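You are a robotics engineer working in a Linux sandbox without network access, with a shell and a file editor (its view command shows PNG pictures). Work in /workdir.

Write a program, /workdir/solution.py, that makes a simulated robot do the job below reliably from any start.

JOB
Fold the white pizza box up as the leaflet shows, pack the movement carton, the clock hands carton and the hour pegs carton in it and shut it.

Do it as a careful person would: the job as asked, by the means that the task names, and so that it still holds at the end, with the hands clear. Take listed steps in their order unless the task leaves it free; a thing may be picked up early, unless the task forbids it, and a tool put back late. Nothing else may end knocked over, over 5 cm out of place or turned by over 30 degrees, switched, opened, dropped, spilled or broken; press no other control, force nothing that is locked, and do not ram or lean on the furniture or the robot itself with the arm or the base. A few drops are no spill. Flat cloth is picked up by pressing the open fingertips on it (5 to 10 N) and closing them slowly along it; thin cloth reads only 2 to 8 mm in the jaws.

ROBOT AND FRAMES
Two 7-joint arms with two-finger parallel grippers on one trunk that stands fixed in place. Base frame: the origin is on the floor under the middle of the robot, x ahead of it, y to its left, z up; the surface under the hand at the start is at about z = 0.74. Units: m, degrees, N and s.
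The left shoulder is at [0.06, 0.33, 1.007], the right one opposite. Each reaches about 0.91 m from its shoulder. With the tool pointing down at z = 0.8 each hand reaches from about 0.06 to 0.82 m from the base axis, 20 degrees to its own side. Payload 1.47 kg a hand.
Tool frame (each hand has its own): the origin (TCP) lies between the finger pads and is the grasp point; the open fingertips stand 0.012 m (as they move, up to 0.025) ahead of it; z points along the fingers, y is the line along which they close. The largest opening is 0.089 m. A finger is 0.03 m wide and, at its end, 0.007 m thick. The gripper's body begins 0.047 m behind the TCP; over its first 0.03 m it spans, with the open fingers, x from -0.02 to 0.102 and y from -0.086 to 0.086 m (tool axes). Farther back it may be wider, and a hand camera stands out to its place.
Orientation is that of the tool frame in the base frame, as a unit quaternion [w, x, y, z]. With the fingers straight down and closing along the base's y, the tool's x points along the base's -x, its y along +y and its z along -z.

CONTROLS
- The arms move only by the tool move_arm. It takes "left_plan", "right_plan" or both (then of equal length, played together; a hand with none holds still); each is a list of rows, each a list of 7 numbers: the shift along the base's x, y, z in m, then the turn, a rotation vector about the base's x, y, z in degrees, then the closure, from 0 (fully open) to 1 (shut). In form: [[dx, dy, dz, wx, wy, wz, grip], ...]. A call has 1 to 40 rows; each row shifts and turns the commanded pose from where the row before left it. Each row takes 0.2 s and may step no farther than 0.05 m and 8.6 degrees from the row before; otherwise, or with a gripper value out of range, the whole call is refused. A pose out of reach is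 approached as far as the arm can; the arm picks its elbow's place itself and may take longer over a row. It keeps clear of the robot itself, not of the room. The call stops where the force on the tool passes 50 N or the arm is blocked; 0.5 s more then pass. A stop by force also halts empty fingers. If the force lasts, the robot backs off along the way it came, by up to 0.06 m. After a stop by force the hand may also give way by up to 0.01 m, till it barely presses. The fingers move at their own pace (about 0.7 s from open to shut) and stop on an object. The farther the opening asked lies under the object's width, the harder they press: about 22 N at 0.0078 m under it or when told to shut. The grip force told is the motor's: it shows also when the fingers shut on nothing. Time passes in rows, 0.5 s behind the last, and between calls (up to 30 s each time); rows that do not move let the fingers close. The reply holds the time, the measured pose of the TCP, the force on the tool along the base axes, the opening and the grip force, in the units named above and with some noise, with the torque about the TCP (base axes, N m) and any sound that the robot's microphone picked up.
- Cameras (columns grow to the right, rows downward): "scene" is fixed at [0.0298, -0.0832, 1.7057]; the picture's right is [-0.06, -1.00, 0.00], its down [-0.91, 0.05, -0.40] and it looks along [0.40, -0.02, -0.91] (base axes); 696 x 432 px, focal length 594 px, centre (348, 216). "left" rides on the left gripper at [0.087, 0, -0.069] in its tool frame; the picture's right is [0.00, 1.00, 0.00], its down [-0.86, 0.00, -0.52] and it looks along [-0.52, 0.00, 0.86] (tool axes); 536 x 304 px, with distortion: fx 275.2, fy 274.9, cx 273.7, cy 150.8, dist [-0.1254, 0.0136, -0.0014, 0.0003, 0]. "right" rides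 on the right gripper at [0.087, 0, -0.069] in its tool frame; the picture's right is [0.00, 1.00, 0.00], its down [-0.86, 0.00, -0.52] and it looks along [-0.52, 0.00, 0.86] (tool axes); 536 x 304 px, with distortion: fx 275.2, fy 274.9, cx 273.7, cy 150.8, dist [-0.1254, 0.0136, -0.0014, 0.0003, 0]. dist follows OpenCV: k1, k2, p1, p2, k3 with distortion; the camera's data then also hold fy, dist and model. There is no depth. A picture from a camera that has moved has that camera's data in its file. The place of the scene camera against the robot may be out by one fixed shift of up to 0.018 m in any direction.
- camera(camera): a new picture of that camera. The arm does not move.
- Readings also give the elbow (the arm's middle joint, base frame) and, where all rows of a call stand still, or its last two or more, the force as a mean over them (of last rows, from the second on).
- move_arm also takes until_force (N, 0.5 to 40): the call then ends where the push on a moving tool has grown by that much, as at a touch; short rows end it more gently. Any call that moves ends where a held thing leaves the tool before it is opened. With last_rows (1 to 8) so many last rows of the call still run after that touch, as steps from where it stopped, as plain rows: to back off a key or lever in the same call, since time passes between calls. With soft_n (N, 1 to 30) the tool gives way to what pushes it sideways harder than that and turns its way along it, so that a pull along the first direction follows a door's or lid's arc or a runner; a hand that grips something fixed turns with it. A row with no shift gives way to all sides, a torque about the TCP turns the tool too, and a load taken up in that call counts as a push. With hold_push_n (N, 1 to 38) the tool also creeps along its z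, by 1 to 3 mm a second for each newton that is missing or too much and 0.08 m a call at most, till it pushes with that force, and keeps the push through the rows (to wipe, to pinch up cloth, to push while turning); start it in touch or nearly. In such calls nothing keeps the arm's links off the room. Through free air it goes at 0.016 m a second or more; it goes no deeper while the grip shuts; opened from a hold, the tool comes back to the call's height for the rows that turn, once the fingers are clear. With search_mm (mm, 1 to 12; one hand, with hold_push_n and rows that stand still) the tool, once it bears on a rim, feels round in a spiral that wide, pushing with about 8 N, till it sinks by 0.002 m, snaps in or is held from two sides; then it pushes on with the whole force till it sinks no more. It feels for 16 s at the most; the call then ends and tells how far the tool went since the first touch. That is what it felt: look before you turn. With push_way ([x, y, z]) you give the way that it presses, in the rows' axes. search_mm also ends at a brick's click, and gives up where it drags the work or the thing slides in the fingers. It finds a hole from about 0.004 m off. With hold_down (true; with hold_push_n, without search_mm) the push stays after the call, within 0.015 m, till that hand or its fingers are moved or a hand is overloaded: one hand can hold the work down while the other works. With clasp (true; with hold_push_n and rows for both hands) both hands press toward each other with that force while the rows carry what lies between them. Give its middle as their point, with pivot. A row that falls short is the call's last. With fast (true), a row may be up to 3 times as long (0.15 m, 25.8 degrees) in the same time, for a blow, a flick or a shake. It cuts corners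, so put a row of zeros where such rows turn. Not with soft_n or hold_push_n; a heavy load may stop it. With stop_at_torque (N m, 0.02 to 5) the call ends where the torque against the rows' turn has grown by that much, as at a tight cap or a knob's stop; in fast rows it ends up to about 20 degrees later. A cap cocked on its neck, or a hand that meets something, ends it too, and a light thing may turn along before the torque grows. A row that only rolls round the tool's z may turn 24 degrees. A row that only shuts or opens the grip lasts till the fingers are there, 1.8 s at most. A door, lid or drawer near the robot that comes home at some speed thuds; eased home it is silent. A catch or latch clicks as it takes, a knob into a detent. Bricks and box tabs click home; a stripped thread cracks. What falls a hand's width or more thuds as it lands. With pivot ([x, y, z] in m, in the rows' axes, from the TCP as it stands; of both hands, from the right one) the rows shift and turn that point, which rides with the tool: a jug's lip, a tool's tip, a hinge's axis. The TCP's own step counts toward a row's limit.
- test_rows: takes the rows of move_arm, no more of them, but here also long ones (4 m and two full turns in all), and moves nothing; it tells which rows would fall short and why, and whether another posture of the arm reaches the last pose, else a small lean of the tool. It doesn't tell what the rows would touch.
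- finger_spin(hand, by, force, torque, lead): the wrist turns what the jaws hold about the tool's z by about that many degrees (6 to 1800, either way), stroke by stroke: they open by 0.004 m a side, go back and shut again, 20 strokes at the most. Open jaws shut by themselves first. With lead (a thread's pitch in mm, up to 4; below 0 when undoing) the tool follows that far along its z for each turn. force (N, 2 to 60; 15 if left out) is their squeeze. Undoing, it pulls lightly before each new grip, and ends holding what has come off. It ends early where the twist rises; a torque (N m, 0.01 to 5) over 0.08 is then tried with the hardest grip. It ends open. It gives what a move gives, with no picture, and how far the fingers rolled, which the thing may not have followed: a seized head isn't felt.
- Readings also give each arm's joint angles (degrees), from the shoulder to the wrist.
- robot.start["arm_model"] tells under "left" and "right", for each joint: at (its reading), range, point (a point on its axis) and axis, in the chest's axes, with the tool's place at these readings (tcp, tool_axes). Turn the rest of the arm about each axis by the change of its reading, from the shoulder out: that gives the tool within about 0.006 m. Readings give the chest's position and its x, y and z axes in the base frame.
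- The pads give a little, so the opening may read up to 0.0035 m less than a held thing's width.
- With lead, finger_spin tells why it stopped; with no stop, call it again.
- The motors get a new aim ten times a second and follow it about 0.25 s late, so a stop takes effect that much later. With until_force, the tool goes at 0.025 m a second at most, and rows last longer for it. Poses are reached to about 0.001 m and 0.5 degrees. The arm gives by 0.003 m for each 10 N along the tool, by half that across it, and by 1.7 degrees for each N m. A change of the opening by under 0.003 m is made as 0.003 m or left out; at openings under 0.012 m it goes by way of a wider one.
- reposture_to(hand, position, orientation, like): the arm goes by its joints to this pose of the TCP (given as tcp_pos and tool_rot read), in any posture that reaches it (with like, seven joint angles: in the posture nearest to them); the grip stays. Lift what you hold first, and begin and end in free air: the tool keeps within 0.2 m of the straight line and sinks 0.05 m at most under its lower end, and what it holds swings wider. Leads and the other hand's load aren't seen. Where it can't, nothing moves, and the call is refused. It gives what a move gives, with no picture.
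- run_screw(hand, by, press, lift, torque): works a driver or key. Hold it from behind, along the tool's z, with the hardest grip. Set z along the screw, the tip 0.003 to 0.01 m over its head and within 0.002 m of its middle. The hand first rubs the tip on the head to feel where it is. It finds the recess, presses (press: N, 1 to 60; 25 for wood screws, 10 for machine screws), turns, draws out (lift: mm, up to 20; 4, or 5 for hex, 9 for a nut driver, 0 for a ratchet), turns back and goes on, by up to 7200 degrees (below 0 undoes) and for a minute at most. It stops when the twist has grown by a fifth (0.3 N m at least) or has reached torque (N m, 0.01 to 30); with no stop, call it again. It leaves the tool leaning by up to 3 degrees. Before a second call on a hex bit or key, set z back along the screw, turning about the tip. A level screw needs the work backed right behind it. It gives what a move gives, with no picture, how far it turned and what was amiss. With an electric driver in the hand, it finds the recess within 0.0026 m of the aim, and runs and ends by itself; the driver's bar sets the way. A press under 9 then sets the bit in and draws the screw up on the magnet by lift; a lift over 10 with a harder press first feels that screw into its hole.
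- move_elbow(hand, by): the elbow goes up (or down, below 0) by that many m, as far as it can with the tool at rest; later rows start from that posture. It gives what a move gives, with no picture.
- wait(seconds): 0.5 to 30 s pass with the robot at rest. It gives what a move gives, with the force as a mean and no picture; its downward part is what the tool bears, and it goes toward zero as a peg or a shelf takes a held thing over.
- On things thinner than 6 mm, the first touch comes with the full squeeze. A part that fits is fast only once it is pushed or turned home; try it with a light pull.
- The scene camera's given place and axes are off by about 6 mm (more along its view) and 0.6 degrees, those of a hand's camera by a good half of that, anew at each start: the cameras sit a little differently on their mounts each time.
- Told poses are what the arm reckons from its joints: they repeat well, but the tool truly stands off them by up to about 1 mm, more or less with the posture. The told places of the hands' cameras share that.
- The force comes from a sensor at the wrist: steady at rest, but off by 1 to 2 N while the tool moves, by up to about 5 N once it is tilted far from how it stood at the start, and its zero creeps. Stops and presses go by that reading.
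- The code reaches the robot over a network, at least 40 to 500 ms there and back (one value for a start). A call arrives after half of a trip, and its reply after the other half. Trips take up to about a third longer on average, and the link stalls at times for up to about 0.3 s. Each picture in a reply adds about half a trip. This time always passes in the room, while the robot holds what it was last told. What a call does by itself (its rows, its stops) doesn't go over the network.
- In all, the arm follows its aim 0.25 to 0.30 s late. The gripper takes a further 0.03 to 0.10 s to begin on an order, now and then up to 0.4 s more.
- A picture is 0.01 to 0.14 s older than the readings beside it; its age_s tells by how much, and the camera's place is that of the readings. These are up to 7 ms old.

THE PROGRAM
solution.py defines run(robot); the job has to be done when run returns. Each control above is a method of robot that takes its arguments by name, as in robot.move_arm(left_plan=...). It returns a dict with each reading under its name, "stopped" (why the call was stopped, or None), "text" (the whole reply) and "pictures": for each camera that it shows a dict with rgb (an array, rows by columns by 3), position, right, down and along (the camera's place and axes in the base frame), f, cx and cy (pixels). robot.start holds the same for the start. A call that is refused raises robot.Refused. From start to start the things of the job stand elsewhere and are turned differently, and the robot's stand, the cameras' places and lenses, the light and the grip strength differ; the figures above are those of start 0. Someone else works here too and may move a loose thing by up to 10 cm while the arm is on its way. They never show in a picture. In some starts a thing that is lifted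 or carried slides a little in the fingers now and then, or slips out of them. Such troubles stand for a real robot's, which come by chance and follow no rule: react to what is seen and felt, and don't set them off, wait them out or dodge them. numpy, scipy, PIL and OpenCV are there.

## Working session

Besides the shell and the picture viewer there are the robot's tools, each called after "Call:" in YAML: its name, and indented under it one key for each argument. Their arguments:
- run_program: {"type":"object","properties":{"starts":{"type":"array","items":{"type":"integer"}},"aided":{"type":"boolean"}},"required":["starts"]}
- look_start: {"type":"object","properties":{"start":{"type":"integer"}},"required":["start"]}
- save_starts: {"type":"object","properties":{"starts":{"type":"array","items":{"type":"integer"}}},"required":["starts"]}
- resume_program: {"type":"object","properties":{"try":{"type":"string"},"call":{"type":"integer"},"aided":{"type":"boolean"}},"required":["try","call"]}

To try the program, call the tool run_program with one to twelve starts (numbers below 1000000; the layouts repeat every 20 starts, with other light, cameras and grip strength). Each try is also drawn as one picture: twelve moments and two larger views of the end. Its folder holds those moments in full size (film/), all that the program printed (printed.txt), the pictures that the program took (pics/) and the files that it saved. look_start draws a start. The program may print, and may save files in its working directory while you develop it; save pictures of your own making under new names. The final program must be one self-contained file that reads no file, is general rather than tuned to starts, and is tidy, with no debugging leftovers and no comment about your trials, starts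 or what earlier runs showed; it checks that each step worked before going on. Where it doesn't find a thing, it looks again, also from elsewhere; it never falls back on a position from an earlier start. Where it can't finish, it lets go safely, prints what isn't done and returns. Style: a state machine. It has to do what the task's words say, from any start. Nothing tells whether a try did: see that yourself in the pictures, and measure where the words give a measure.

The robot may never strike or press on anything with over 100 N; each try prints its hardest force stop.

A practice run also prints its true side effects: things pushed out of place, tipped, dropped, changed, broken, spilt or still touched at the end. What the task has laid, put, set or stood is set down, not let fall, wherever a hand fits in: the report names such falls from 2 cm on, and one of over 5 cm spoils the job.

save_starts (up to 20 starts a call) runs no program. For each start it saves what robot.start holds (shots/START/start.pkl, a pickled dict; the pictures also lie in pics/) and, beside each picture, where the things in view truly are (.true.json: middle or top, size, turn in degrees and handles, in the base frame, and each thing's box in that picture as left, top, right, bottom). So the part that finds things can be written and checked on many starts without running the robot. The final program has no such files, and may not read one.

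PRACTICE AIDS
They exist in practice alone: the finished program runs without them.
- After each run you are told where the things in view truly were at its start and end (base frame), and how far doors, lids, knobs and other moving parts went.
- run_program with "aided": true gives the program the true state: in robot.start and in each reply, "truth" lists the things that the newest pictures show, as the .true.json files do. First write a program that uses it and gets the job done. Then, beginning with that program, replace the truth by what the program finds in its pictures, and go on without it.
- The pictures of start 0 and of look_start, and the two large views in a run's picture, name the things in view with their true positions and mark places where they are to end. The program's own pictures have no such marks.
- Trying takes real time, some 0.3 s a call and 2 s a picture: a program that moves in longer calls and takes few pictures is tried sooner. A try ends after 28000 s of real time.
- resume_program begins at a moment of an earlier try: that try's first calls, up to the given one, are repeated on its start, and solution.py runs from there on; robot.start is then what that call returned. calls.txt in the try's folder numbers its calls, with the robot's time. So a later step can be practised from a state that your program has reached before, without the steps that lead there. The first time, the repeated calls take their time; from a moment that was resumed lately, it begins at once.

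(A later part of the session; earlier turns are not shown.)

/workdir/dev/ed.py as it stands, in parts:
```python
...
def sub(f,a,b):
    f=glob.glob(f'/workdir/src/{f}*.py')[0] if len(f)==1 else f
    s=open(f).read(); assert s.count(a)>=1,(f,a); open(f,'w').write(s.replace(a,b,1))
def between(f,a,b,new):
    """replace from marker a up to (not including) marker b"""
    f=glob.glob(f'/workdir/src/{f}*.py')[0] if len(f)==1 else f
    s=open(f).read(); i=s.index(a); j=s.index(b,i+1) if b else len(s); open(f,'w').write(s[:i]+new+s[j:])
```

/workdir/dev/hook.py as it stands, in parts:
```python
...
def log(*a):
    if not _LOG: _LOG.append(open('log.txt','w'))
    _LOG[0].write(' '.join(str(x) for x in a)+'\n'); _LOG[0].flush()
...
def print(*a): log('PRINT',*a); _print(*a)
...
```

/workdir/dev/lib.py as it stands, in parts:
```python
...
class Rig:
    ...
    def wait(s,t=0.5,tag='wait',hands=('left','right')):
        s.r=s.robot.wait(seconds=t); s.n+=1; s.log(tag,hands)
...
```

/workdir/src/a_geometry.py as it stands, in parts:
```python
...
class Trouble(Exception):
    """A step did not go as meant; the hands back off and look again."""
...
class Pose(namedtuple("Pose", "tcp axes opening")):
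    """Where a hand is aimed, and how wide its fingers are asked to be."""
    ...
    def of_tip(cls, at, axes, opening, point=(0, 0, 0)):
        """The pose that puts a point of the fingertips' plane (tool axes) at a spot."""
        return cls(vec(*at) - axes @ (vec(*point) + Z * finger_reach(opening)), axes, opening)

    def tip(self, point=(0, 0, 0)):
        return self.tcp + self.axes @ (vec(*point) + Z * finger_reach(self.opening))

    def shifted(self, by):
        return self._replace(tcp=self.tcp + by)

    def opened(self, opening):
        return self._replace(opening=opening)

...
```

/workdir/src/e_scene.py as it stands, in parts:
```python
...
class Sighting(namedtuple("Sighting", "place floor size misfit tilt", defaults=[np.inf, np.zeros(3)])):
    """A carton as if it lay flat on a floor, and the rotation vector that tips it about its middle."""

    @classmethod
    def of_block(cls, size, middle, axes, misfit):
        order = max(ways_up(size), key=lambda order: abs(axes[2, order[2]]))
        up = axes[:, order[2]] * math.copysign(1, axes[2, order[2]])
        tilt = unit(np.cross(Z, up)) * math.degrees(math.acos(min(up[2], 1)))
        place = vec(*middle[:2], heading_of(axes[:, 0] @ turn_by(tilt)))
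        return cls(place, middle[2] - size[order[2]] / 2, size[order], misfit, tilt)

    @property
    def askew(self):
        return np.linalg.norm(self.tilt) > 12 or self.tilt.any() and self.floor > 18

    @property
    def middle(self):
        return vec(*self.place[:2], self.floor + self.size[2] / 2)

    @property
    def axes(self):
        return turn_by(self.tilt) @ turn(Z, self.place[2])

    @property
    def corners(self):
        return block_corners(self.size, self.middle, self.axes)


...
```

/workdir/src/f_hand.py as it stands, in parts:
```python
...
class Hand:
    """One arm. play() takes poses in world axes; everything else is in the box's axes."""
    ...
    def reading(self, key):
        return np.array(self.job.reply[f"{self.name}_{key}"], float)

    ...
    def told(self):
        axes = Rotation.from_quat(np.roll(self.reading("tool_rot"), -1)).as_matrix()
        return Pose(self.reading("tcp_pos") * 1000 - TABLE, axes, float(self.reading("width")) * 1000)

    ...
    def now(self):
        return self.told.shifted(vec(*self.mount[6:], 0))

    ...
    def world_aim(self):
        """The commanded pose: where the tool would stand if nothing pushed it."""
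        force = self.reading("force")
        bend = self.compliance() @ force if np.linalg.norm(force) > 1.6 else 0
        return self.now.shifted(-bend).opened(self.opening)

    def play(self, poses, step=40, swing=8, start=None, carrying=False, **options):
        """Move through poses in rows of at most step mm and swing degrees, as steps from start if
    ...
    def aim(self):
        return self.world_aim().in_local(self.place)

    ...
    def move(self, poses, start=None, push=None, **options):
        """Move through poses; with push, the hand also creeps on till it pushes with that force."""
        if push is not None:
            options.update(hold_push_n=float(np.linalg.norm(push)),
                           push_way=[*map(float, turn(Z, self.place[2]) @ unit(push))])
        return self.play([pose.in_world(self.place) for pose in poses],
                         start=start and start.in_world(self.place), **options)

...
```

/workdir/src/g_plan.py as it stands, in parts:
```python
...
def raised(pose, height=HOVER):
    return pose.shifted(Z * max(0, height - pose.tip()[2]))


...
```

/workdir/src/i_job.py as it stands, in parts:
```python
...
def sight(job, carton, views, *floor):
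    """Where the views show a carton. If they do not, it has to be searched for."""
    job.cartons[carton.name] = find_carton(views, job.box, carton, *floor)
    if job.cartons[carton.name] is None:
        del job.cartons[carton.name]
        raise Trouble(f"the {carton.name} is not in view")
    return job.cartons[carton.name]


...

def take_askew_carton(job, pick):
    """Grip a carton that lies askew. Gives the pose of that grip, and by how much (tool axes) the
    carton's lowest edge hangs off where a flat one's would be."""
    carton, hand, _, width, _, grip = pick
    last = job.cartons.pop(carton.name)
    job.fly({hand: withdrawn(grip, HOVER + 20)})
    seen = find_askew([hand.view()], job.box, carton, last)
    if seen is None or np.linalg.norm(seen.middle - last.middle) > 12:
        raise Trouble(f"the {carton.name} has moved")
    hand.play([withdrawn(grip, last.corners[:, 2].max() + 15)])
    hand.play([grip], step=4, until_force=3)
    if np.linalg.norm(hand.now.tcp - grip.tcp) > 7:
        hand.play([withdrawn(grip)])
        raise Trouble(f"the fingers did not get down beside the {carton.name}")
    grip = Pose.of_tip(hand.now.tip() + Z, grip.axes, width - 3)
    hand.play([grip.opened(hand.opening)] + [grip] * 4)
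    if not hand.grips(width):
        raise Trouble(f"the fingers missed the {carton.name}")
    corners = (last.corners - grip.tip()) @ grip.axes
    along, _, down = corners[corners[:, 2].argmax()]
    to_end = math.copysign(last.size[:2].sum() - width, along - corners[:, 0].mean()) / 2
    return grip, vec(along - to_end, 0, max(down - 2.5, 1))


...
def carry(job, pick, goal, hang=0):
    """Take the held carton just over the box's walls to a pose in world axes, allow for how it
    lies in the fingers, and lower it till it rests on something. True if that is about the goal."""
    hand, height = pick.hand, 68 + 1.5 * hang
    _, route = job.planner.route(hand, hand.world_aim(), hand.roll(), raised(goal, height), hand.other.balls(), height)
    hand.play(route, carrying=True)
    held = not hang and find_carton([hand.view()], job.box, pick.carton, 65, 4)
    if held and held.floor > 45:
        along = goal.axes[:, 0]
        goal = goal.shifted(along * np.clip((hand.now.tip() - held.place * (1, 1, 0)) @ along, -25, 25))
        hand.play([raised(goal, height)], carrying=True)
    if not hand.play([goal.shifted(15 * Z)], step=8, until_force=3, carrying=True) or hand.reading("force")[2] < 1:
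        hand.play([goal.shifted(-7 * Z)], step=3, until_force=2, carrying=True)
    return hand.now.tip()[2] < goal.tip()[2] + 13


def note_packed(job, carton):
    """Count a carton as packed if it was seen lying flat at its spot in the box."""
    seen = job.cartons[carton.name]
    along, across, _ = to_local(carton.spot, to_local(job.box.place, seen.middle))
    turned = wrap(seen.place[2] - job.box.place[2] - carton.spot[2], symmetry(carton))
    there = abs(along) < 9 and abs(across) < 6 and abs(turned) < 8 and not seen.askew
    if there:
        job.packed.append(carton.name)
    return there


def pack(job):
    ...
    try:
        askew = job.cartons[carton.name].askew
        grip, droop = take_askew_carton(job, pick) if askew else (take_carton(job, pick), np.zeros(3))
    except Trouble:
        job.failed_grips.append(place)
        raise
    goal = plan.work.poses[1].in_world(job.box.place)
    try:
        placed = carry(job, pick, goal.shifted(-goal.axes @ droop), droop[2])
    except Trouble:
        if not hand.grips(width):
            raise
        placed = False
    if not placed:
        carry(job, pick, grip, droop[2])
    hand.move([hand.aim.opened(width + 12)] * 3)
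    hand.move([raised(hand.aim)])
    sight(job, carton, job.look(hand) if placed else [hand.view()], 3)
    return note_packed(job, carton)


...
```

```bash
cd /workdir && sed -n '500,540p' runs/124_start350/calls.txt | tr '\n' ';'; cat dev/build.py; cat dev/ed.py; cat dev/x_drop.py; cat dev/x_338.py; cat dev/dbg.py; python3 - <<'E'
from PIL import Image
d='runs/124_start350/pics/'
n=['556_left','559_left','563_left','569_left','574_left','579_left']
im=Image.new('RGB',(536*3,304*2))
for i,k in enumerate(n): im.paste(Image.open(d+k+'.png'),(536*(i%3),304*(i//3)))
im.save('v/f350.png')
E
```

```text
500 1129.8 s move_arm;501 1131.1 s move_elbow;502 1131.5 s camera;503 1133.6 s move_arm;504 1137.4 s move_arm;505 1137.7 s camera;506 1140.1 s move_arm;507 1142.7 s move_arm;508 1145.2 s move_arm;509 1146.8 s move_elbow;510 1154.1 s move_arm;511 1154.6 s camera;512 1155.2 s camera;513 1157.5 s move_arm;514 1158.8 s move_elbow;515 1160.9 s move_arm;516 1161.3 s camera;517 1161.9 s camera;518 1164.0 s move_arm;519 1165.4 s move_elbow;520 1167.3 s move_arm;521 1167.7 s camera;522 1168.3 s camera;523 1172.5 s move_arm;524 1174.9 s move_arm;525 1175.3 s camera;526 1175.8 s camera;527 1178.0 s move_arm;528 1179.5 s move_elbow;529 1181.4 s move_arm;530 1181.8 s camera;531 1182.5 s camera;532 1184.7 s move_arm;533 1185.9 s move_elbow;534 1187.9 s move_arm;535 1188.3 s camera;536 1188.8 s camera;537 1193.3 s move_arm;538 1194.9 s move_elbow;539 1197.4 s move_arm;540 1197.9 s camera;#!/usr/bin/env python3
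# build.py final | build.py [truth=1] [last=N] [tries=N] [resume=RUN:INDEX] [extra=file]
import sys,glob,pickle,base64,zlib
src=''.join(open(f).read().rstrip()+'\n\n\n' for f in sorted(glob.glob('/workdir/src/*.py'))).rstrip()+'\n'
if sys.argv[1:]!=['final']:
    opt={k:v for k,v in (a.split('=') for a in sys.argv[1:])}
    extra=opt.pop('extra',None)
    if 'resume' in opt:
        run,i=opt.pop('resume').split(':'); d=sorted(glob.glob(f'/workdir/runs/{run}*'))[0]
        s=pickle.load(open(f'{d}/state_{int(i):02d}.pkl','rb')); s.pop('start')
        print('resume',d.split('/')[-1],'call',s['call'],'time',s['time'],[l for l in open(d+'/calls.txt') if l.split()[0]==str(s['call'])])
        opt=dict(call=s['call'])|{k:int(v) for k,v in opt.items()}|dict(state=base64.b64encode(zlib.compress(pickle.dumps(s))).decode())
    else: opt={k:int(v) for k,v in opt.items()}
    src+=f'\nOPT={opt!r}\n'+open('/workdir/dev/hook.py').read()+(open(extra).read() if extra else '')
compile(src,'solution.py','exec'); open('/workdir/solution.py','w').write(src)
import glob
def sub(f,a,b):
    f=glob.glob(f'/workdir/src/{f}*.py')[0] if len(f)==1 else f
    s=open(f).read(); assert s.count(a)>=1,(f,a); open(f,'w').write(s.replace(a,b,1))
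def between(f,a,b,new):
    """replace from marker a up to (not including) marker b"""
    f=glob.glob(f'/workdir/src/{f}*.py')[0] if len(f)==1 else f
    s=open(f).read(); i=s.index(a); j=s.index(b,i+1) if b else len(s); open(f,'w').write(s[:i]+new+s[j:])
_carry=carry; DROP=[]
def carry(job,pick,goal,hang=0):
    if not DROP: return _carry(job,pick,goal,hang)
    x,y,yaw=DROP.pop(); hand=pick.hand; other=next(o for o in job.hands if o is not hand)
    goals=[grip_pose((x,y,yaw+k),68,pick.width-3).in_world(job.box.place) for k in (0,180)]
    goal=max(goals,key=lambda g: job.planner.reach(hand,[g]))
    hand.play(job.planner.route(hand,hand.world_aim(),hand.roll(),goal,other.balls(),68)[1],carrying=True)
    hand.play([goal.opened(min(pick.width+25,88))]*3); job.call('wait',seconds=1.5)
    raise Trouble(f'DROPPED at {x} {y} {yaw}')
def drop_state(name,where):
    def step(job):
        if job.tries==1:
            if name in job.packed: job.packed.remove(name)
            DROP[:]=[where]
        return pack(job)
    return step
SC=OPT.get('sc',0)
LISTS=[[(0,[(0,78,0),(0,103,10),(-82,72,20)]),(1,[(-40,78,90),(-72,66,45),(-20,93,0),(20,45,60)]),(2,[(0,78,90),(-20,101,0),(-30,10,30)])],
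       [(0,[(-88,0,0),(-105,30,25),(30,86,35)]),(1,[(-85,10,10),(-30,103,70),(-30,86,20),(-100,80,60)]),(2,[(-85,70,45),(40,104,60),(50,70,80),(-90,0,90)])]]
LISTS.append([(0,[(0,150,30),(90,135,70)]),(1,[(-20,135,5),(-140,60,80),(70,150,50)]),(2,[(20,128,0),(-135,90,60),(110,130,100)])])
LISTS.append([(2,[(20,128,0),(-135,90,60),(110,130,100),(-125,-20,90),(-60,120,20),(0,135,90),(-150,-120,30)])])
_ji2=Job.__init__
def _j3(self,robot):
    _ji2(self,robot)
    STATES[:]=[State(_ALL[11+k],drop_state(CARTONS[k].name,w),()) for k,ws in LISTS[SC] for w in ws]
Job.__init__=_j3
_cs=colour_spots
def colour_spots(*a):
    r=_cs(*a); log(' SPOTS',r); return r

_ji2=Job.__init__
def _j3(self,robot):
    _ji2(self,robot); self.cartons.pop('hour pegs carton'); self.lost=True
    for h in self.hands: h.opening=min(h.told.opening,FULL_OPENING)
    self.note_cartons=lambda views: None if len(views)==6 and OPT.get('blind') else Job.note_cartons(self,views)
Job.__init__=_j3
_cs=colour_spots
def colour_spots(*a):
    r=_cs(*a); log(' SPOTS',r); return r
import sys; sys.path.insert(0,'/workdir/dev')
import v2
from v2 import *
fb=v2.fit_box; ims=[]
for a in sys.argv[1:]:
    run,n,*ang=a.split(':'); d,vs=load(run,int(n)); b0=Box(*d['box']); tb=Box(*d['true']); print(a,'belief-true',b0.place-tb.place,'true agreement',agreement(vs,tb))
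    if ang: b0=b0.but({'back wall':float(ang[0]),'lid':float(ang[1])})
    def spy(views,box,*a,**k):
        r=fb(views,box,*a,**k); b=r[0] if isinstance(r,tuple) else r; ns=list(d['guesses'][0]) if d['guesses'] else []
        print('  ',box.place-tb.place,'->',b.place-tb.place,[round(b.angles[n]) for n in ns[:3]],f'{agreement(vs,b):.0f} {share_seen(vs,b):.2f}',end=''); print() if 'loose' not in k else 0; return r
    v2.fit_box=spy; b,l=v2.read_box(vs,b0,d['guesses']); ims+=[draw(vs[0],tb),draw(vs[0],b)]
sheet(ims,2)
```

View /workdir/v/f350.png

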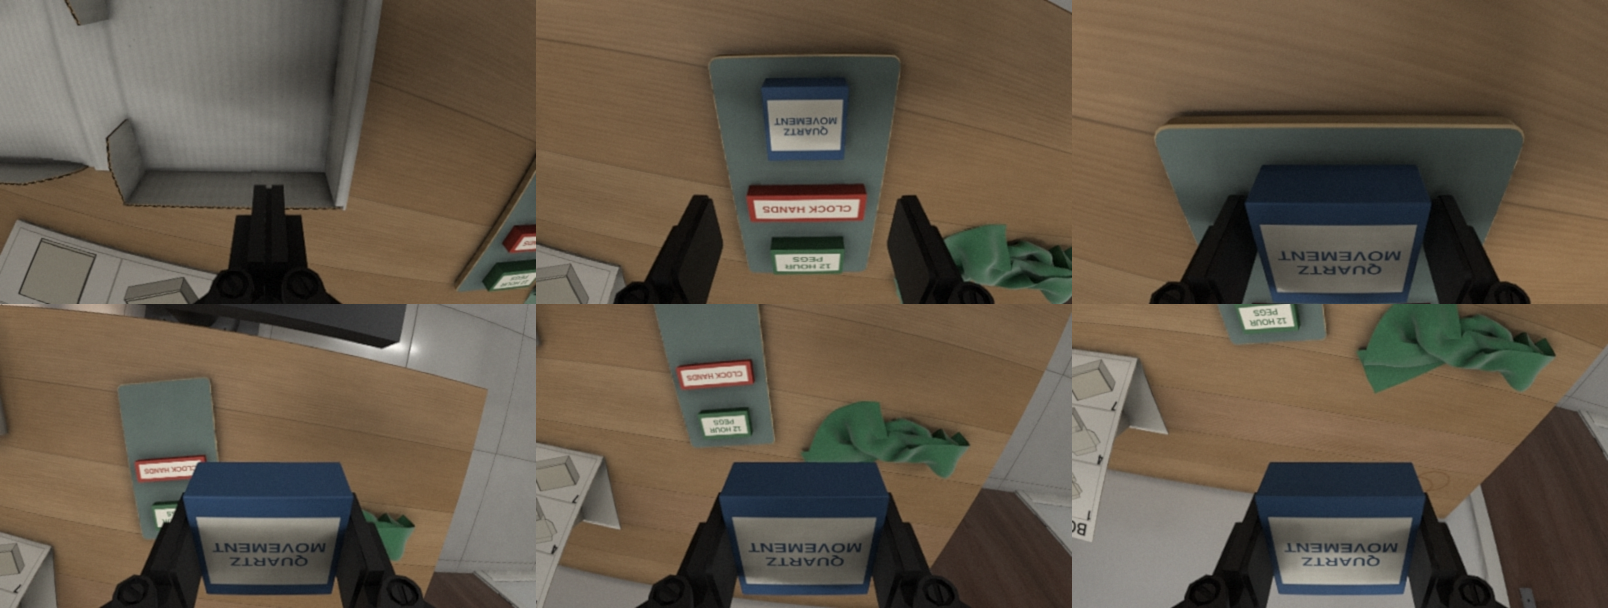

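```bash
cd /workdir && cat > solution.py <<'E'
def run(robot):
    def show(tag, r):
        print(tag, {k: r[k] for k in ("time", "left_width", "left_grasp_force", "left_tcp_pos", "left_force")}, r.get("stopped"))
    show("start", robot.start)
    print(robot.start.get("text"))
    for i in range(3):
        show("wait", robot.wait(seconds=0.5))
E
cat dev/hook.py; grep -n "CARTONS\|FULL_OPENING =" src/*.py | head; grep -n -A6 "^CARTONS" src/*.py; grep -n "grips(\|grasp_force\|told.opening\|now.opening" src/*.py
```

```text
# ================================================================ DEV HOOK
import pickle, base64, time, traceback, zlib
np.set_printoptions(precision=1, suppress=True, linewidth=220)
_LOG=[]
def log(*a):
    if not _LOG: _LOG.append(open('log.txt','w'))
    _LOG[0].write(' '.join(str(x) for x in a)+'\n'); _LOG[0].flush()
_print=print
def print(*a): log('PRINT',*a); _print(*a)
def _name(n): return n.replace('white pizza box ','').replace('left','far').replace('right','near').replace('lid wing','wing').replace('lid flap','flap')
def _short(n): return ''.join(w[0] for w in n.split()) if ' ' in n and n!='far wing' else {'far wing':'fwi'}.get(n,n)
class Spy:
    def __init__(s,robot):
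        s.r=robot; s.start=robot.start; s.Refused=robot.Refused; s.n=OPT.get('call',0); s.T={}; s.fresh={}; s.job=None; s.t=0; s.looks=0
        if 'left_tcp_pos' not in s.start: s.start={**s.start,**robot.wait(seconds=0.5)}; s.n+=1
    def __getattr__(s,m):
        def f(**k):
            rep=getattr(s.r,m)(**k); s.n+=1
            for t in rep.get('truth') or []:
                s.T[_name(t['name'])]=t; s.fresh[_name(t['name'])]=t
            if m=='camera': return rep
            s.t=rep.get('time',s.t)
            job=s.job; job.reply=rep
            fr=[x.name for x in traceback.extract_stack()[:-1] if x.name not in('call','play','move','shift','f','_mv2')][-1]
            t=f"  [{s.n}] {s.t:.0f} {fr}"
            for h in job.hands:
                if h.name+'_plan' in k or (m!='move_arm' and h.now.tip()[2]<100):
                    p,F=(h.pose,h.force) if job.box else (h.now,h.reading('force'))
                    t+=f" {h.name[0]}{p.tip()} F{F} w{p.opening:.0f}"+(f" mean {np.linalg.norm(rep[h.name+'_mean force']):.0f}" if 'hold_push_n' in k and h.name+'_mean force' in rep else '')
            if m=='move_elbow':
                h=[h for h in job.hands if h.name==k['hand']][0]; t+=f" {h.name} elbow off {np.linalg.norm(arm_posture(h.shoulder,*h.now[:2])[1]-h.joints()[0][3]):.0f}"
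            if rep.get('stopped'): t+=' STOP '+('touch' if 'as was asked' in rep['stopped'] else rep['stopped'][:200])
            for key in rep:
                if 'heard' in key or 'reach' in key: t+=f' {key}={rep[key]}'
            if fr!='fly' or 'STOP' in t or 'reach' in t: log(t)
            return rep
        return f
def true_box(spy,belief):
    ang={n:float(spy.T[n]['now']) for n in NAMES[1:] if n in spy.T}
    b=Box((0,0,0),belief.angles|ang); ns=[n for n in NAMES[1:] if n in spy.fresh]
    if len(ns)<3: return None
    A=b.points(np.array([NAMES.index(n) for n in ns]),np.array([PANELS[n].hinge for n in ns]))[:,:2]
    B=np.array([spy.fresh[n]['pivot'][:2] for n in ns])*1000
    w=np.array([0.05 if 'wing' in n or 'ear' in n else 1 for n in ns])[:,None]
    am,bm=(A*w).sum(0)/w.sum(),(B*w).sum(0)/w.sum(); a,c=(A-am)*w,B-bm
    yaw=math.degrees(math.atan2((a[:,0]*c[:,1]-a[:,1]*c[:,0]).sum(),(a*c).sum()))
    return b.but(place=vec(*(bm-turn(Z,yaw)[:2,:2]@am),yaw))
_View=View.__init__
def _vi(self,picture,mount,balls,around=None):
    _View(self,picture,mount,balls,around); p=dict(picture); p['rgb']=cv2.imencode('.png',p['rgb'])[1]; self.raw=(p,mount,balls,around and around.leaflet,around and around.edge)
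View.__init__=_vi
_view=Hand.view
def _hv(self):
    spy=self.job.robot
    if getattr(spy,'lastview',-9)!=spy.n: spy.fresh={}
    v=_view(self); spy.lastview=spy.n; return v
Hand.view=_hv
_read=read_box
def report(spy,box,tb,names):
    d=box.place-tb.place
    return f"err {d[0]:.1f} {d[1]:.1f} {wrap(d[2]):.2f} "+' '.join(f"{_short(n)} {box.angles[n]:.0f}/{tb.angles[n]:.0f}" for n in NAMES[1:] if n in names or abs(box.angles[n]-tb.angles[n])>4)
def read_box(views,box,guesses):
    spy=SPY[0]; t=time.process_time(); got,lead=_read(views,box,guesses); names=guesses[0] if guesses else []; t=time.process_time()-t
    tb=true_box(spy,got or box) if spy.T else None
    pickle.dump(dict(views=[v.raw for v in views],box=(box.place,box.angles),guesses=guesses,true=tb and (tb.place,tb.angles),T=spy.fresh,got=got and (got.place,got.angles)),open(f'look_{spy.n:04d}.pkl','wb'))
    if got is None: log(f' LOOK {spy.n} FAILED')
    else: log(f' LOOK {spy.n} seen {share_seen(views,got):.2f}'+(f' lead {lead:.0f}' if guesses else '')+f' moved {got.place-box.place}',report(spy,got,tb,names) if tb else ' '.join(f"{_short(n)} {got.angles[n]:.0f}" for n in names))
    return (tb,99) if OPT.get('truth') and tb else (got,lead)
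_fit=fit_box
def fit_box(views,box,*a,**k):
    r=_fit(views,box,*a,**k)
    if k.get('mounts'):
        spy=SPY[0]; pickle.dump(dict(views=[v.raw for v in views],box=(box.place,box.angles),T=spy.T),open(f'survey_{spy.n:04d}.pkl','wb'))
        log(' SEEN',[tuple(int(x.sum()) for x in edge_tally([v],r,2.5))[::-1] for v in views])
    return r
_fc=find_carton
def find_carton(views,box,carton,*floors):
    s=_fc(views,box,carton,*floors); spy=SPY[0]; t=spy.T.get(carton.name)
    pickle.dump(dict(views=[v.raw for v in views],carton=carton.name,floors=floors,box=(box.place,box.angles),T=spy.fresh),open(f'carton_{spy.n:04d}.pkl','wb'))
    log(' CARTON',spy.n,carton.name[:5],s and f'{s.place.round()} floor {s.floor:.0f} h {s.size[2]:.0f} misfit {s.misfit:.1f}',t and f"true {np.array(t['centre'])*1000-TABLE} {t['yaw']} {t['tilt']}"); return s
_fa=find_askew
def find_askew(views,box,carton,*last):
    s=_fa(views,box,carton,*last); spy=SPY[0]; t=spy.T.get(carton.name)
    pickle.dump(dict(views=[v.raw for v in views],carton=carton.name,floors=(),box=(box.place,box.angles),T=spy.fresh),open(f'carton_{spy.n:04d}.pkl','wb'))
    log(' ASKEW',spy.n,len(views),carton.name[:5],s and f'{s.middle.round()} yaw {s.place[2]:.0f} tilt {np.linalg.norm(s.tilt):.0f} h {s.size[2]:.0f} misfit {s.misfit:.1f}',t and f"true {np.array(t['centre'])*1000-TABLE} {t['yaw']} {t['tilt']}"); return s
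_unflip=Hand.unflip
def _uf(self,pose):
    d=wrap(self.roll()-arm_posture(self.shoulder,*self.now[:2])[2])
    if abs(d)>35: log(f' ROLLOFF {self.name} {d:.0f}',self.reading('joint angles').round())
    return _unflip(self,pose)
Hand.unflip=_uf
_best=Planner.best
def _describe(c):
    if c is None: return '-'
    p=c.poses[-1]; z=p.axes[:,2]
    return f"{c.hand.name} cam{math.degrees(math.atan2(p.axes[1,0],p.axes[0,0])):.0f} lean{math.degrees(math.acos(min(1,-z[2]))):.0f}@{math.degrees(math.atan2(-z[1],-z[0])):.0f} {p.tip().round()}"
def _b(self,works,holds,*a,**k):
    t=time.process_time(); p=_best(self,works,holds,*a,**k)
    log(f" PLAN margin {p.margin:.0f} box {self.job.box.place}",'' if p.place is self.job.box.place else f'-> {p.place}','work',_describe(p.work),'hold',_describe(p.hold),f'{time.process_time()-t:.1f}s'); return p
Planner.best=_b
SPY=[]
_init=Job.__init__
def _ji(self,robot):
    spy=Spy(robot); SPY.append(spy); spy.job=self; _init(self,spy)
    if OPT.get('state'):
        s=pickle.loads(zlib.decompress(base64.b64decode(OPT['state'])))
        self.box=Box(*s['box']); self.around=Surroundings.__new__(Surroundings); self.around.__dict__=s['around']; self.around.free=self.around.free.astype(np.float32)
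        self.cartons={k:Sighting(*v) for k,v in s['cartons'].items()}; self.packed=s.get('packed',[]); spy.T=s['T']
        for h,m,o in zip(self.hands,s['mounts'],s['openings']): h.mount[:]=m; h.opening=o
        STATES[:]=STATES[s['index']:]
    if 'only' in OPT: STATES[:]=[x for x in STATES if _ALL.index(x.name) in (0,11,12,13)]
    if 'last' in OPT: STATES[:]=[x for x in STATES if _ALL.index(x.name)<=OPT['last']]
Job.__init__=_ji
_ALL=[s.name for s in STATES]
def save_state(job,index):
    a=dict(job.around.__dict__); a['free']=np.round(a['free'].clip(-4,120)).astype(np.int8)
    pickle.dump(dict(index=index,call=job.robot.n,time=job.robot.t,box=(job.box.place,job.box.angles),around=a,cartons={k:tuple(v) for k,v in job.cartons.items()},T=job.robot.T,packed=job.packed,
                     mounts=[h.mount for h in job.hands],openings=[h.opening for h in job.hands],start={k:v for k,v in job.robot.start.items() if k not in('pictures','truth','text')}),open(f'state_{index:02d}.pkl','wb'))
_attempt=attempt
def attempt(job,state):
    i=_ALL.index(state.name); spy=job.robot
    log(f'STATE {i} {state.name} try {job.tries} call {spy.n} t {spy.t:.0f} {time.strftime("%H:%M:%S")}')
    try: ok=_attempt(job,state)
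    except BaseException: log(traceback.format_exc()); raise
    if i==0 and job.box and job.around:
        tb=true_box(spy,job.box) if spy.T else None
        log(' SURVEY',job.box.place,tb and report(spy,job.box,tb,[]),'edge',job.around.edge,'leaflet',job.around.leaflet,*[h.mount for h in job.hands])
    if ok: save_state(job,i+1); log(' DONE',spy.n)
    else:
        log('FAILED',state.name)
        if job.tries>=OPT.get('tries',9): job.tries=99
    return ok

def peek(job,names,cams=('scene','left','right'),tag=''):
    spy=job.robot; spy.fresh={}
    for c in cams:
        spy.camera(camera=c)
        if all(n in spy.fresh for n in names): break
    log('   TRUE',tag,*(f"{_short(n)} {spy.fresh[n]['now']:.0f}" if n in spy.fresh else f'{_short(n)} ?' for n in names))
def sync(job):
    spy=job.robot; spy.fresh={}
    for c in ('scene','left','right'): spy.camera(camera=c)
    job.box=true_box(spy,job.box) or job.box
STRIP=['front wall','wall top','inner wall','near side','far side','near front ear','far front ear']
src/a_geometry.py:20:FULL_OPENING = 88.8
src/e_scene.py:124:CARTONS = [Carton("movement carton", vec(58, 58, 22), [vec(1.3, 1.13, 0), vec(1.1, 1.1, 0)], vec(30, 33, 90)),
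src/i_job.py:83:        return [carton for carton in CARTONS if carton.name not in self.packed]
src/i_job.py:385:    for other in CARTONS:
src/e_scene.py:124:CARTONS = [Carton("movement carton", vec(58, 58, 22), [vec(1.3, 1.13, 0), vec(1.1, 1.1, 0)], vec(30, 33, 90)),
src/e_scene.py-125-           Carton("clock hands carton", vec(105, 32, 16), [vec(0, 1.5, 1.5)], vec(-57, -4, 90)),
src/e_scene.py-126-           Carton("hour pegs carton", vec(75, 42, 18), [vec(1.18, 0, 1.11), vec(1, 0, 1.11)], vec(30, -40, 0))]
src/e_scene.py-127-WAYS_ROUND = np.array([heading(angle)[:2] for angle in range(0, 360, 10)])
src/e_scene.py-128-BLOCK_CORNERS = np.array(list(itertools.product((-0.5, 0.5), repeat=3)))
src/e_scene.py-129-
src/e_scene.py-130-
src/f_hand.py:19:        self.opening = min(self.told.opening, FULL_OPENING)
src/f_hand.py:42:    def grips(self, width):
src/f_hand.py:43:        return abs(self.told.opening - width) < 5 and self.reading("grasp_force") > 4
src/f_hand.py:203:            if self.opening < self.now.opening - 3:
src/f_hand.py:204:                pose = pose.opened(min(self.now.opening + 12, FULL_OPENING))
src/h_folds.py:231:    hand.move([pinch.shifted(-3 * Z).opened(max(36, hand.now.opening + 16))] * 2)
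src/h_folds.py:244:    thickness, heights = hand.now.opening, []
src/i_job.py:363:def grips(seen, quarter, spare):
src/i_job.py:406:        for pose, cost in grips(seen, quarter, spare) if width < FULL_OPENING - 10 else []:
src/i_job.py:474:    if not hand.grips(width):
src/i_job.py:509:    if not hand.grips(width):
src/i_job.py:562:        if not hand.grips(width):
```

Call:
resume_program:
  try: "124_start350"
  call: 506

```text
start 350: the program ran to its end; ended at 1145 s after 3 calls; force stops 0; side effects: set works is still touched; picture: runs/125_start350/film.png
truly, at the start (base frame, m): white pizza box middle [0.416, -0.118, 0.741], turned 169.0 degrees; movement carton middle [0.329, 0.129, 0.763], turned -77.0 degrees; white pizza box inside top [0.416, -0.119, 0.743], turned 169.0 degrees; clock hands carton middle [0.412, 0.148, 0.76], turned -77.0 degrees; hour pegs carton middle [0.485, 0.165, 0.761], turned -77.0 degrees; order goods board middle [0.407, 0.147, 0.746], turned -77.0 degrees; white pizza box left side middle [0.535, -0.14, 0.741], turned to 0.0 degrees (shut 90.0, open 0.0); white pizza box front wall middle [0.438, -0.004, 0.741], turned to -0.0 degrees (shut 90.0, open 0.0); white pizza box wall top middle [0.443, 0.024, 0.741], turned to -0.0 degrees (shut 90.0, open 0.0); white pizza box left front ear middle [0.557, -0.025, 0.741], turned to -0.0 degrees (shut 90.0, open 0.0); white pizza box inner wall middle [0.448, 0.051, 0.741], turned to -0.0 degrees (shut 90.0, open 0.0); white pizza box back wall middle [0.395, -0.232, 0.741], turned to -0.0 degrees (shut 90.0, open 0.0); white pizza box right side middle [0.297, -0.095, 0.741], turned to 0.0 degrees (shut 90.0, open 0.0); white pizza box left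 back ear middle [0.514, -0.254, 0.741], turned to 0.0 degrees (shut 90.0, open 0.0); white pizza box right front ear middle [0.319, 0.02, 0.741], turned to 0.0 degrees (shut 90.0, open 0.0); box folding leaflet middle [0.686, -0.278, 0.873], turned -92.0 degrees
truly, at the end (base frame, m): white pizza box middle [0.337, -0.262, 0.742], turned -164.0 degrees; movement carton middle [0.329, 0.13, 0.763], turned -77.0 degrees; white pizza box inside top [0.337, -0.263, 0.743], turned -164.0 degrees; clock hands carton middle [0.412, 0.148, 0.76], turned -77.0 degrees; hour pegs carton middle [0.485, 0.165, 0.761], turned -77.0 degrees; order goods board middle [0.407, 0.147, 0.746], turned -77.0 degrees; white pizza box right lid wing middle [0.314, -0.508, 0.76], turned to 97.2 degrees (shut 90.0, open 0.0); white pizza box lid middle [0.4, -0.48, 0.741], turned to 0.0 degrees (shut 90.0, open 0.0); white pizza box lid flap middle [0.427, -0.575, 0.757], turned to 52.3 degrees (shut 90.0, open 0.0); white pizza box right back ear middle [0.295, -0.366, 0.766], turned to 89.1 degrees (shut 90.0, open 0.0); white pizza box left lid wing middle [0.487, -0.459, 0.76], turned to 97.1 degrees (shut 90.0, open 0.0); white pizza box back wall middle [0.369, -0.373, 0.742], turned to -0.0 degrees (shut 90.0, open 0.0); white pizza box left front ear middle [0.378, -0.158, 0.766], turned to 89.6 degrees (shut 90.0, open 0.0); white pizza box left back ear middle [0.428, -0.329, 0.766], turned to 87.3 degrees (shut 90.0, open 0.0); white pizza box front wall middle [0.312, -0.173, 0.766], turned to 89.4 degrees (shut 90.0, open 0.0); white pizza box wall top middle [0.313, -0.177, 0.79], turned to 90.6 degrees (shut 90.0, open 0.0)
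truly, parts that move: white pizza box left side turns from 90 (shut) to 0 (open) degrees: 0 at the start, 0 to 146.7 on the way, 89.3 at the end; white pizza box front wall turns from 90 (shut) to 0 (open) degrees: -0 at the start, -0 to 90.6 on the way, 89.4 at the end; white pizza box wall top turns from 90 (shut) to 0 (open) degrees: -0 at the start, -0 to 96 on the way, 90.6 at the end; white pizza box left front ear turns from 90 (shut) to 0 (open) degrees: -0 at the start, -28.1 to 149.4 on the way, 89.6 at the end; white pizza box inner wall turns from 90 (shut) to 0 (open) degrees: -0 at the start, -0 to 110.5 on the way, 88.5 at the end; white pizza box back wall turns from 90 (shut) to 0 (open) degrees: -0 at the start, -0.4 to 0.2 on the way, -0 at the end; white pizza box right side turns from 90 (shut) to 0 (open) degrees: 0 at the start, 0 to 153.1 on the way, 90.2 at the end; white pizza box left back ear turns from 90 (shut) to 0 (open) degrees: 0 at the start, -28 to 152.7 on the way, 87.3 at the end
start {'time': 1140.1, 'left_width': 0.0576, 'left_grasp_force': 4.6, 'left_tcp_pos': [0.3275, 0.1292, 0.7764], 'left_force': [0.3, -0.2, -0.3]} None
time: 1140.1
left_tcp_pos: [0.3275, 0.1292, 0.7764]
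left_tool_rot: [0.0, -0.115, 0.993, -0.001]
left_force: [0.3, -0.2, -0.3]
left_mean force: [0.34, -0.36, -0.36]
left_ft_torque: [0.02, 0.02, -0.01]
left_width: 0.0576
left_grasp_force: 4.6
left_joint angles: [-104.0, 2.1, 140.2, 156.8, -3.1, 24.7, -127.7]
left_elbow: [0.1, 0.3097, 1.3011]
right_tcp_pos: [0.3306, -0.5004, 0.9837]
right_tool_rot: [0.0, 0.961, -0.275, 0.001]
right_force: [-0.7, -0.2, -0.3]
right_mean force: [-0.7, -0.23, -0.24]
right_ft_torque: [0.02, -0.13, 0.0]
right_width: 0.0
right_grasp_force: 17.6
right_joint angles: [-32.3, -30.5, 0.1, 142.4, 0.1, 68.0, -0.4]
right_elbow: [-0.027, -0.2749, 1.286]
left joints allow a turn about the tool's z of: [50.0, -300.0]
chest position: [0.0001, 0.0002, 1.0069]
chest axes: [[1.0, 0.0, 0.0], [0.0, 1.0, 0.0], [0.0, 0.0, 1.0]]
wait {'time': 1141.5, 'left_width': 0.0576, 'left_grasp_force': 4.7, 'left_tcp_pos': [0.3275, 0.1292, 0.7764], 'left_force': [0.6, -0.5, -0.3]} None
wait {'time': 1142.9, 'left_width': 0.0576, 'left_grasp_force': 4.7, 'left_tcp_pos': [0.3275, 0.1292, 0.7764], 'left_force': [0.5, -0.5, -0.5]} None
wait {'time': 1144.3, 'left_width': 0.0576, 'left_grasp_force': 4.6, 'left_tcp_pos': [0.3275, 0.1292, 0.7764], 'left_force': [0.5, -0.5, -0.4]} None
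```

```bash
cd /workdir && grep -n -A6 "^def raised\|^def withdrawn" src/*.py; grep -n "^HOVER" src/*.py; sed -n 222,262p src/h_folds.py; grep -n -A32 "def route(" src/g_plan.py; grep -n "contextlib" src/*.py
```

```text
src/g_plan.py:9:def raised(pose, height=HOVER):
src/g_plan.py-10-    return pose.shifted(Z * max(0, height - pose.tip()[2]))
src/g_plan.py-11-
src/g_plan.py-12-
src/g_plan.py:13:def withdrawn(pose, height=HOVER):
src/g_plan.py-14-    """A pose drawn back along the fingers till their tips are that high."""
src/g_plan.py-15-    return pose.shifted(pose.axes[:, 2] / pose.axes[2, 2] * max(0, height - pose.tip()[2]))
src/g_plan.py-16-
src/g_plan.py-17-
src/g_plan.py-18-def sweep(start, goal, twist):
src/g_plan.py-19-    """Poses from start to goal that roll about the tool's axis by about that twist."""
src/g_plan.py:4:HOVER = 125
    hand.move([strip.wall_pose(38, 67).shifted(70 * Z), strip.wall_pose(38, 67)])
    hand.move([strip.wall_pose(wall, 67) for wall in np.linspace(46, 89, 8)]
              + [strip.wall_pose(89, opening) for opening in (59, 52, 46, 46)])
    hand.move([strip.jaw_pose(knee, ramp(knee, (90, 125, 155), (15, 5, -12))) for knee in np.linspace(90, 155, 17)[1:]])
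    hand.move([strip.jaw_pose(165, -12, 72)] * 3)
    pinch = strip.jaw_pose(180, -12, 72).opened(0)
    hand.move([pinch] * 3)
    hand.job.call("wait", seconds=1.5)
    hand.move([pinch.shifted(-6 * Z)] * 2)
    hand.move([pinch.shifted(-3 * Z).opened(max(36, hand.now.opening + 16))] * 2)
    hand.shift(vec(0, -5, 80))


def lock_strip(hand, strip, spots):
    """Pinch the doubled wall at its foot and press it home at some spots along it. Gives how
    thick it was and how high it stands at most."""
    def astride(height, opening):
        return Pose.of_tip((0, 88.5, height), strip.axes(-4), opening)

    hand.move([astride(70, 31)])
    hand.lower_to(astride(9, 31))
    hand.move([astride(9, 0)] * 4)
    thickness, heights = hand.now.opening, []
    hand.move([astride(9, 31)] * 2)
    hand.shift(70 * Z)
    for x in spots:
        hand.move([Pose.of_tip((x, 85, height), strip.axes(0), 0) for height in (80, 80, 80, 64)])
        hand.touch_down(Pose.of_tip((x, 85, 55), strip.axes(0), 0))
        hand.press(28, 8)
        heights.append(hand.pose.tip()[2])
        hand.shift(45 * Z)
    return thickness, max(heights)


# The lid. `back` is the back wall's angle, `lid` and `flap` those of the next two creases, and
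# `lift` the lid's angle to the table while both back creases give.

LID_LENGTH = 174.8
FRONT_VIEW = Pose.of_tip((0, 190, 180), tool_axes(X, Y, 20), 50)


136:    def route(self, hand, start, roll, goal, other_balls, height=None):
137-        """Margin and poses of the best way from start to goal, by default high over the box."""
138-        tallest = max(outline[:, 2].max() for outline in self.job.box.outlines()) if self.job.box else 0
139-        height = height or max(HOVER - 15, tallest + 40)
140-        first, last = raised(start, height), raised(goal, height)
141-        twist = roll - arm_posture(hand.shoulder, *last[:2])[2]
142-        routes = [sweep(first, last, twist)]
143-        for via in (vec(400, last.tcp[1], height + 70), vec(420, hand.side * 300, height + 90)):
144-            there, turned = (Pose(via, turn(Z, hand.bearing(via) - hand.bearing(end.tcp)) @ end.axes, end.opening)
145-                             for end in (first, last))
146-            routes.append(sweep(first, there, 0) + sweep(there, turned, twist) + sweep(turned, last, 0))
147-        judged = []
148-        for cost, poses in enumerate(routes):
149-            poses = [first, *poses, goal]
150-            margins, balls = self.margins(hand, poses, passing=True)
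151-            margin = min(margins.min(), arm_gap(balls, other_balls).min(), AMPLE)
152-            judged.append((margin - 5 * cost, poses))
153-        return max(judged, key=lambda entry: entry[0])
154-
155-    def routes(self, goals):
156-        """Moves, one hand at a time, that bring hands to their goals (world axes); a hand that is
157-        in the way goes aside first."""
158-        left, right = self.job.hands
159-        rests = {hand: self.job.rest_pose(hand) for hand in self.job.hands if not hand.holding}
160-        best = (-np.inf, [])
161-        for aside in ([], [left], [right], [left, right], [right, left]):
162-            if best[0] > 10 or any(hand not in rests for hand in aside):
163-                continue
164-            for order in itertools.permutations(goals):
165-                state = {hand: (hand.world_aim(), hand.roll(), hand.balls()) for hand in self.job.hands}
166-                score, moves = AMPLE, []
167-                for hand, goal in [(hand, rests[hand]) for hand in aside] + [(hand, goals[hand]) for hand in order]:
168-                    margin, poses = self.route(hand, *state[hand][:2], goal, state[hand.other][2])
src/a_geometry.py:7:import contextlib
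src/f_hand.py:74:        with contextlib.suppress(Trouble):
```

```bash
cd /workdir/dev && python3 - <<'E'
from ed import *
sub('f','''    def grips(self, width):
        return abs(self.told.opening - width) < 5 and self.reading("grasp_force") > 4
''','''    @property
    def is_laden(self):
        return self.told.opening > 1 and self.reading("grasp_force") > 2

    def grips(self, width):
        return self.is_laden and abs(self.told.opening - width) < 5
''')
sub('f','''            if self.opening < self.now.opening - 3:''','''            if self.is_laden or self.opening < self.now.opening - 3:''')
sub('i','''def take_askew_carton(job, pick):''','''def close_on(pick, grip):
    """Close the fingers on a carton, no harder than it takes. If it is not between them, open them again."""
    hand, wide = pick.hand, grip.opened(pick.hand.opening)
    hand.play([wide] + [grip.opened(pick.width - 3)] * 4)
    if hand.reading("grasp_force") < 4:
        hand.play([grip.opened(pick.width - 6.5)] * 4)
    if not hand.grips(pick.width):
        hand.play([wide] * 3)
        raise Trouble(f"the fingers missed the {pick.carton.name}")


def take_askew_carton(job, pick):''')
sub('i','''    grip = Pose.of_tip(hand.now.tip() + Z, grip.axes, width - 3)
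    hand.play([grip.opened(hand.opening)] + [grip] * 4)
    if not hand.grips(width):
        raise Trouble(f"the fingers missed the {carton.name}")
''','''    grip = Pose.of_tip(hand.now.tip() + Z, grip.axes, width - 3)
    close_on(pick, grip)
''')
sub('i','''    hand.play([grip.opened(hand.opening)] + [grip] * 4)
    del job.cartons[carton.name]
    if not hand.grips(width):
        raise Trouble(f"the fingers missed the {carton.name}")
    return grip
''','''    del job.cartons[carton.name]
    close_on(pick, grip)
    return grip
''')
sub('i','''    hand, height = pick.hand, 68 + 1.5 * hang
''','''    hand, height, goal = pick.hand, 68 + 1.5 * hang, goal.opened(pick.hand.opening)
''')
sub('i','''def note_packed(job, carton):''','''def set_down(job, pick, goal, grip, hang):
    """Set the held carton down at its goal, else where it was taken, else right under the hand.
    True if it is at its goal."""
    hand = pick.hand
    for pose in (goal, grip):
        try:
            if carry(job, pick, pose, hang) or pose is grip:
                return pose is goal
        except Trouble:
            if not hand.grips(pick.width):
                raise
    hand.play([hand.world_aim().shifted(-Z * hand.now.tip()[2])], step=4, until_force=3)
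    return False


def note_packed(job, carton):''')
between('i','''    try:
        placed = carry(''','''    hand.move([hand.aim.opened(width + 12)] * 3)''','''    placed = set_down(job, pick, goal.shifted(-goal.axes @ droop), grip, droop[2])
''')
E
cd .. && grep -n -A14 "^class Pose" src/a_geometry.py; grep -n -A5 "def opened\|def of_tip\|def tip\|def fingertip" src/a_geometry.py; diff -r keep/src_123 src
```

```text
98:class Pose(namedtuple("Pose", "tcp axes opening")):
99-    """Where a hand is aimed, and how wide its fingers are asked to be."""
100-
101-    @classmethod
102-    def of_tip(cls, at, axes, opening, point=(0, 0, 0)):
103-        """The pose that puts a point of the fingertips' plane (tool axes) at a spot."""
104-        return cls(vec(*at) - axes @ (vec(*point) + Z * finger_reach(opening)), axes, opening)
105-
106-    def tip(self, point=(0, 0, 0)):
107-        return self.tcp + self.axes @ (vec(*point) + Z * finger_reach(self.opening))
108-
109-    def shifted(self, by):
110-        return self._replace(tcp=self.tcp + by)
111-
112-    def opened(self, opening):
102:    def of_tip(cls, at, axes, opening, point=(0, 0, 0)):
103-        """The pose that puts a point of the fingertips' plane (tool axes) at a spot."""
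104-        return cls(vec(*at) - axes @ (vec(*point) + Z * finger_reach(opening)), axes, opening)
105-
106:    def tip(self, point=(0, 0, 0)):
107-        return self.tcp + self.axes @ (vec(*point) + Z * finger_reach(self.opening))
108-
109-    def shifted(self, by):
110-        return self._replace(tcp=self.tcp + by)
111-
112:    def opened(self, opening):
113-        return self._replace(opening=opening)
114-
115-    def turned(self, rotation, point):
116-        return Pose.of_tip(self.tip(point), rotation @ self.axes, self.opening, point)
117-
diff -r keep/src_123/f_hand.py src/f_hand.py
41a42,45
>     @property
>     def is_laden(self):
>         return self.told.opening > 1 and self.reading("grasp_force") > 2
> 
43c47
<         return abs(self.told.opening - width) < 5 and self.reading("grasp_force") > 4
---
>         return self.is_laden and abs(self.told.opening - width) < 5
203c207
<             if self.opening < self.now.opening - 3:
---
>             if self.is_laden or self.opening < self.now.opening - 3:
diff -r keep/src_123/i_job.py src/i_job.py
457a458,468
> def close_on(pick, grip):
>     """Close the fingers on a carton, no harder than it takes. If it is not between them, open them again."""
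>     hand, wide = pick.hand, grip.opened(pick.hand.opening)
>     hand.play([wide] + [grip.opened(pick.width - 3)] * 4)
>     if hand.reading("grasp_force") < 4:
>         hand.play([grip.opened(pick.width - 6.5)] * 4)
>     if not hand.grips(pick.width):
>         hand.play([wide] * 3)
>         raise Trouble(f"the fingers missed the {pick.carton.name}")
> 
> 
473,475c484
<     hand.play([grip.opened(hand.opening)] + [grip] * 4)
<     if not hand.grips(width):
<         raise Trouble(f"the fingers missed the {carton.name}")
---
>     close_on(pick, grip)
507d515
<     hand.play([grip.opened(hand.opening)] + [grip] * 4)
509,510c517
<     if not hand.grips(width):
<         raise Trouble(f"the fingers missed the {carton.name}")
---
>     close_on(pick, grip)
517c524
<     hand, height = pick.hand, 68 + 1.5 * hang
---
>     hand, height, goal = pick.hand, 68 + 1.5 * hang, goal.opened(pick.hand.opening)
529a537,551
> def set_down(job, pick, goal, grip, hang):
>     """Set the held carton down at its goal, else where it was taken, else right under the hand.
>     True if it is at its goal."""
>     hand = pick.hand
>     for pose in (goal, grip):
>         try:
>             if carry(job, pick, pose, hang) or pose is grip:
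>                 return pose is goal
>         except Trouble:
>             if not hand.grips(pick.width):
>                 raise
>     hand.play([hand.world_aim().shifted(-Z * hand.now.tip()[2])], step=4, until_force=3)
>     return False
> 
> 
559,566c581
<     try:
<         placed = carry(job, pick, goal.shifted(-goal.axes @ droop), droop[2])
<     except Trouble:
<         if not hand.grips(width):
<             raise
<         placed = False
<     if not placed:
<         carry(job, pick, grip, droop[2])
---
>     placed = set_down(job, pick, goal.shifted(-goal.axes @ droop), grip, droop[2])
```

```bash
cd /workdir && cat > dev/x_grip.py <<'E'
_co=close_on; N=[0]; SCALE=[1]; BLOCK=[0]
_rd=Hand.reading
def _r(self,key):
    v=_rd(self,key); return v*SCALE[0] if key=='grasp_force' else v
Hand.reading=_r
def close_on(pick,grip):
    N[0]+=1; hand=pick.hand
    SCALE[0]={1:0.05,2:0.35}.get(N[0],1); BLOCK[0]={3:2,4:1}.get(N[0],0)
    try: _co(pick,grip)
    finally:
        SCALE[0]=1; log(' GRIP',N[0],pick.carton.name,'width',pick.width,'aim',round(hand.opening,1),'reads',round(hand.told.opening,1),'force',hand.reading('grasp_force'))
_carry=carry
def carry(job,pick,goal,hang=0):
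    if BLOCK[0]:
        BLOCK[0]-=1; hand=pick.hand
        hand.play([raised(hand.world_aim(),68)],carrying=True); log(' BLOCKED'); raise Trouble('fake block')
    return _carry(job,pick,goal,hang)
E
python3 dev/build.py only=1 extra=dev/x_grip.py && echo ok
```

```text
ok
```

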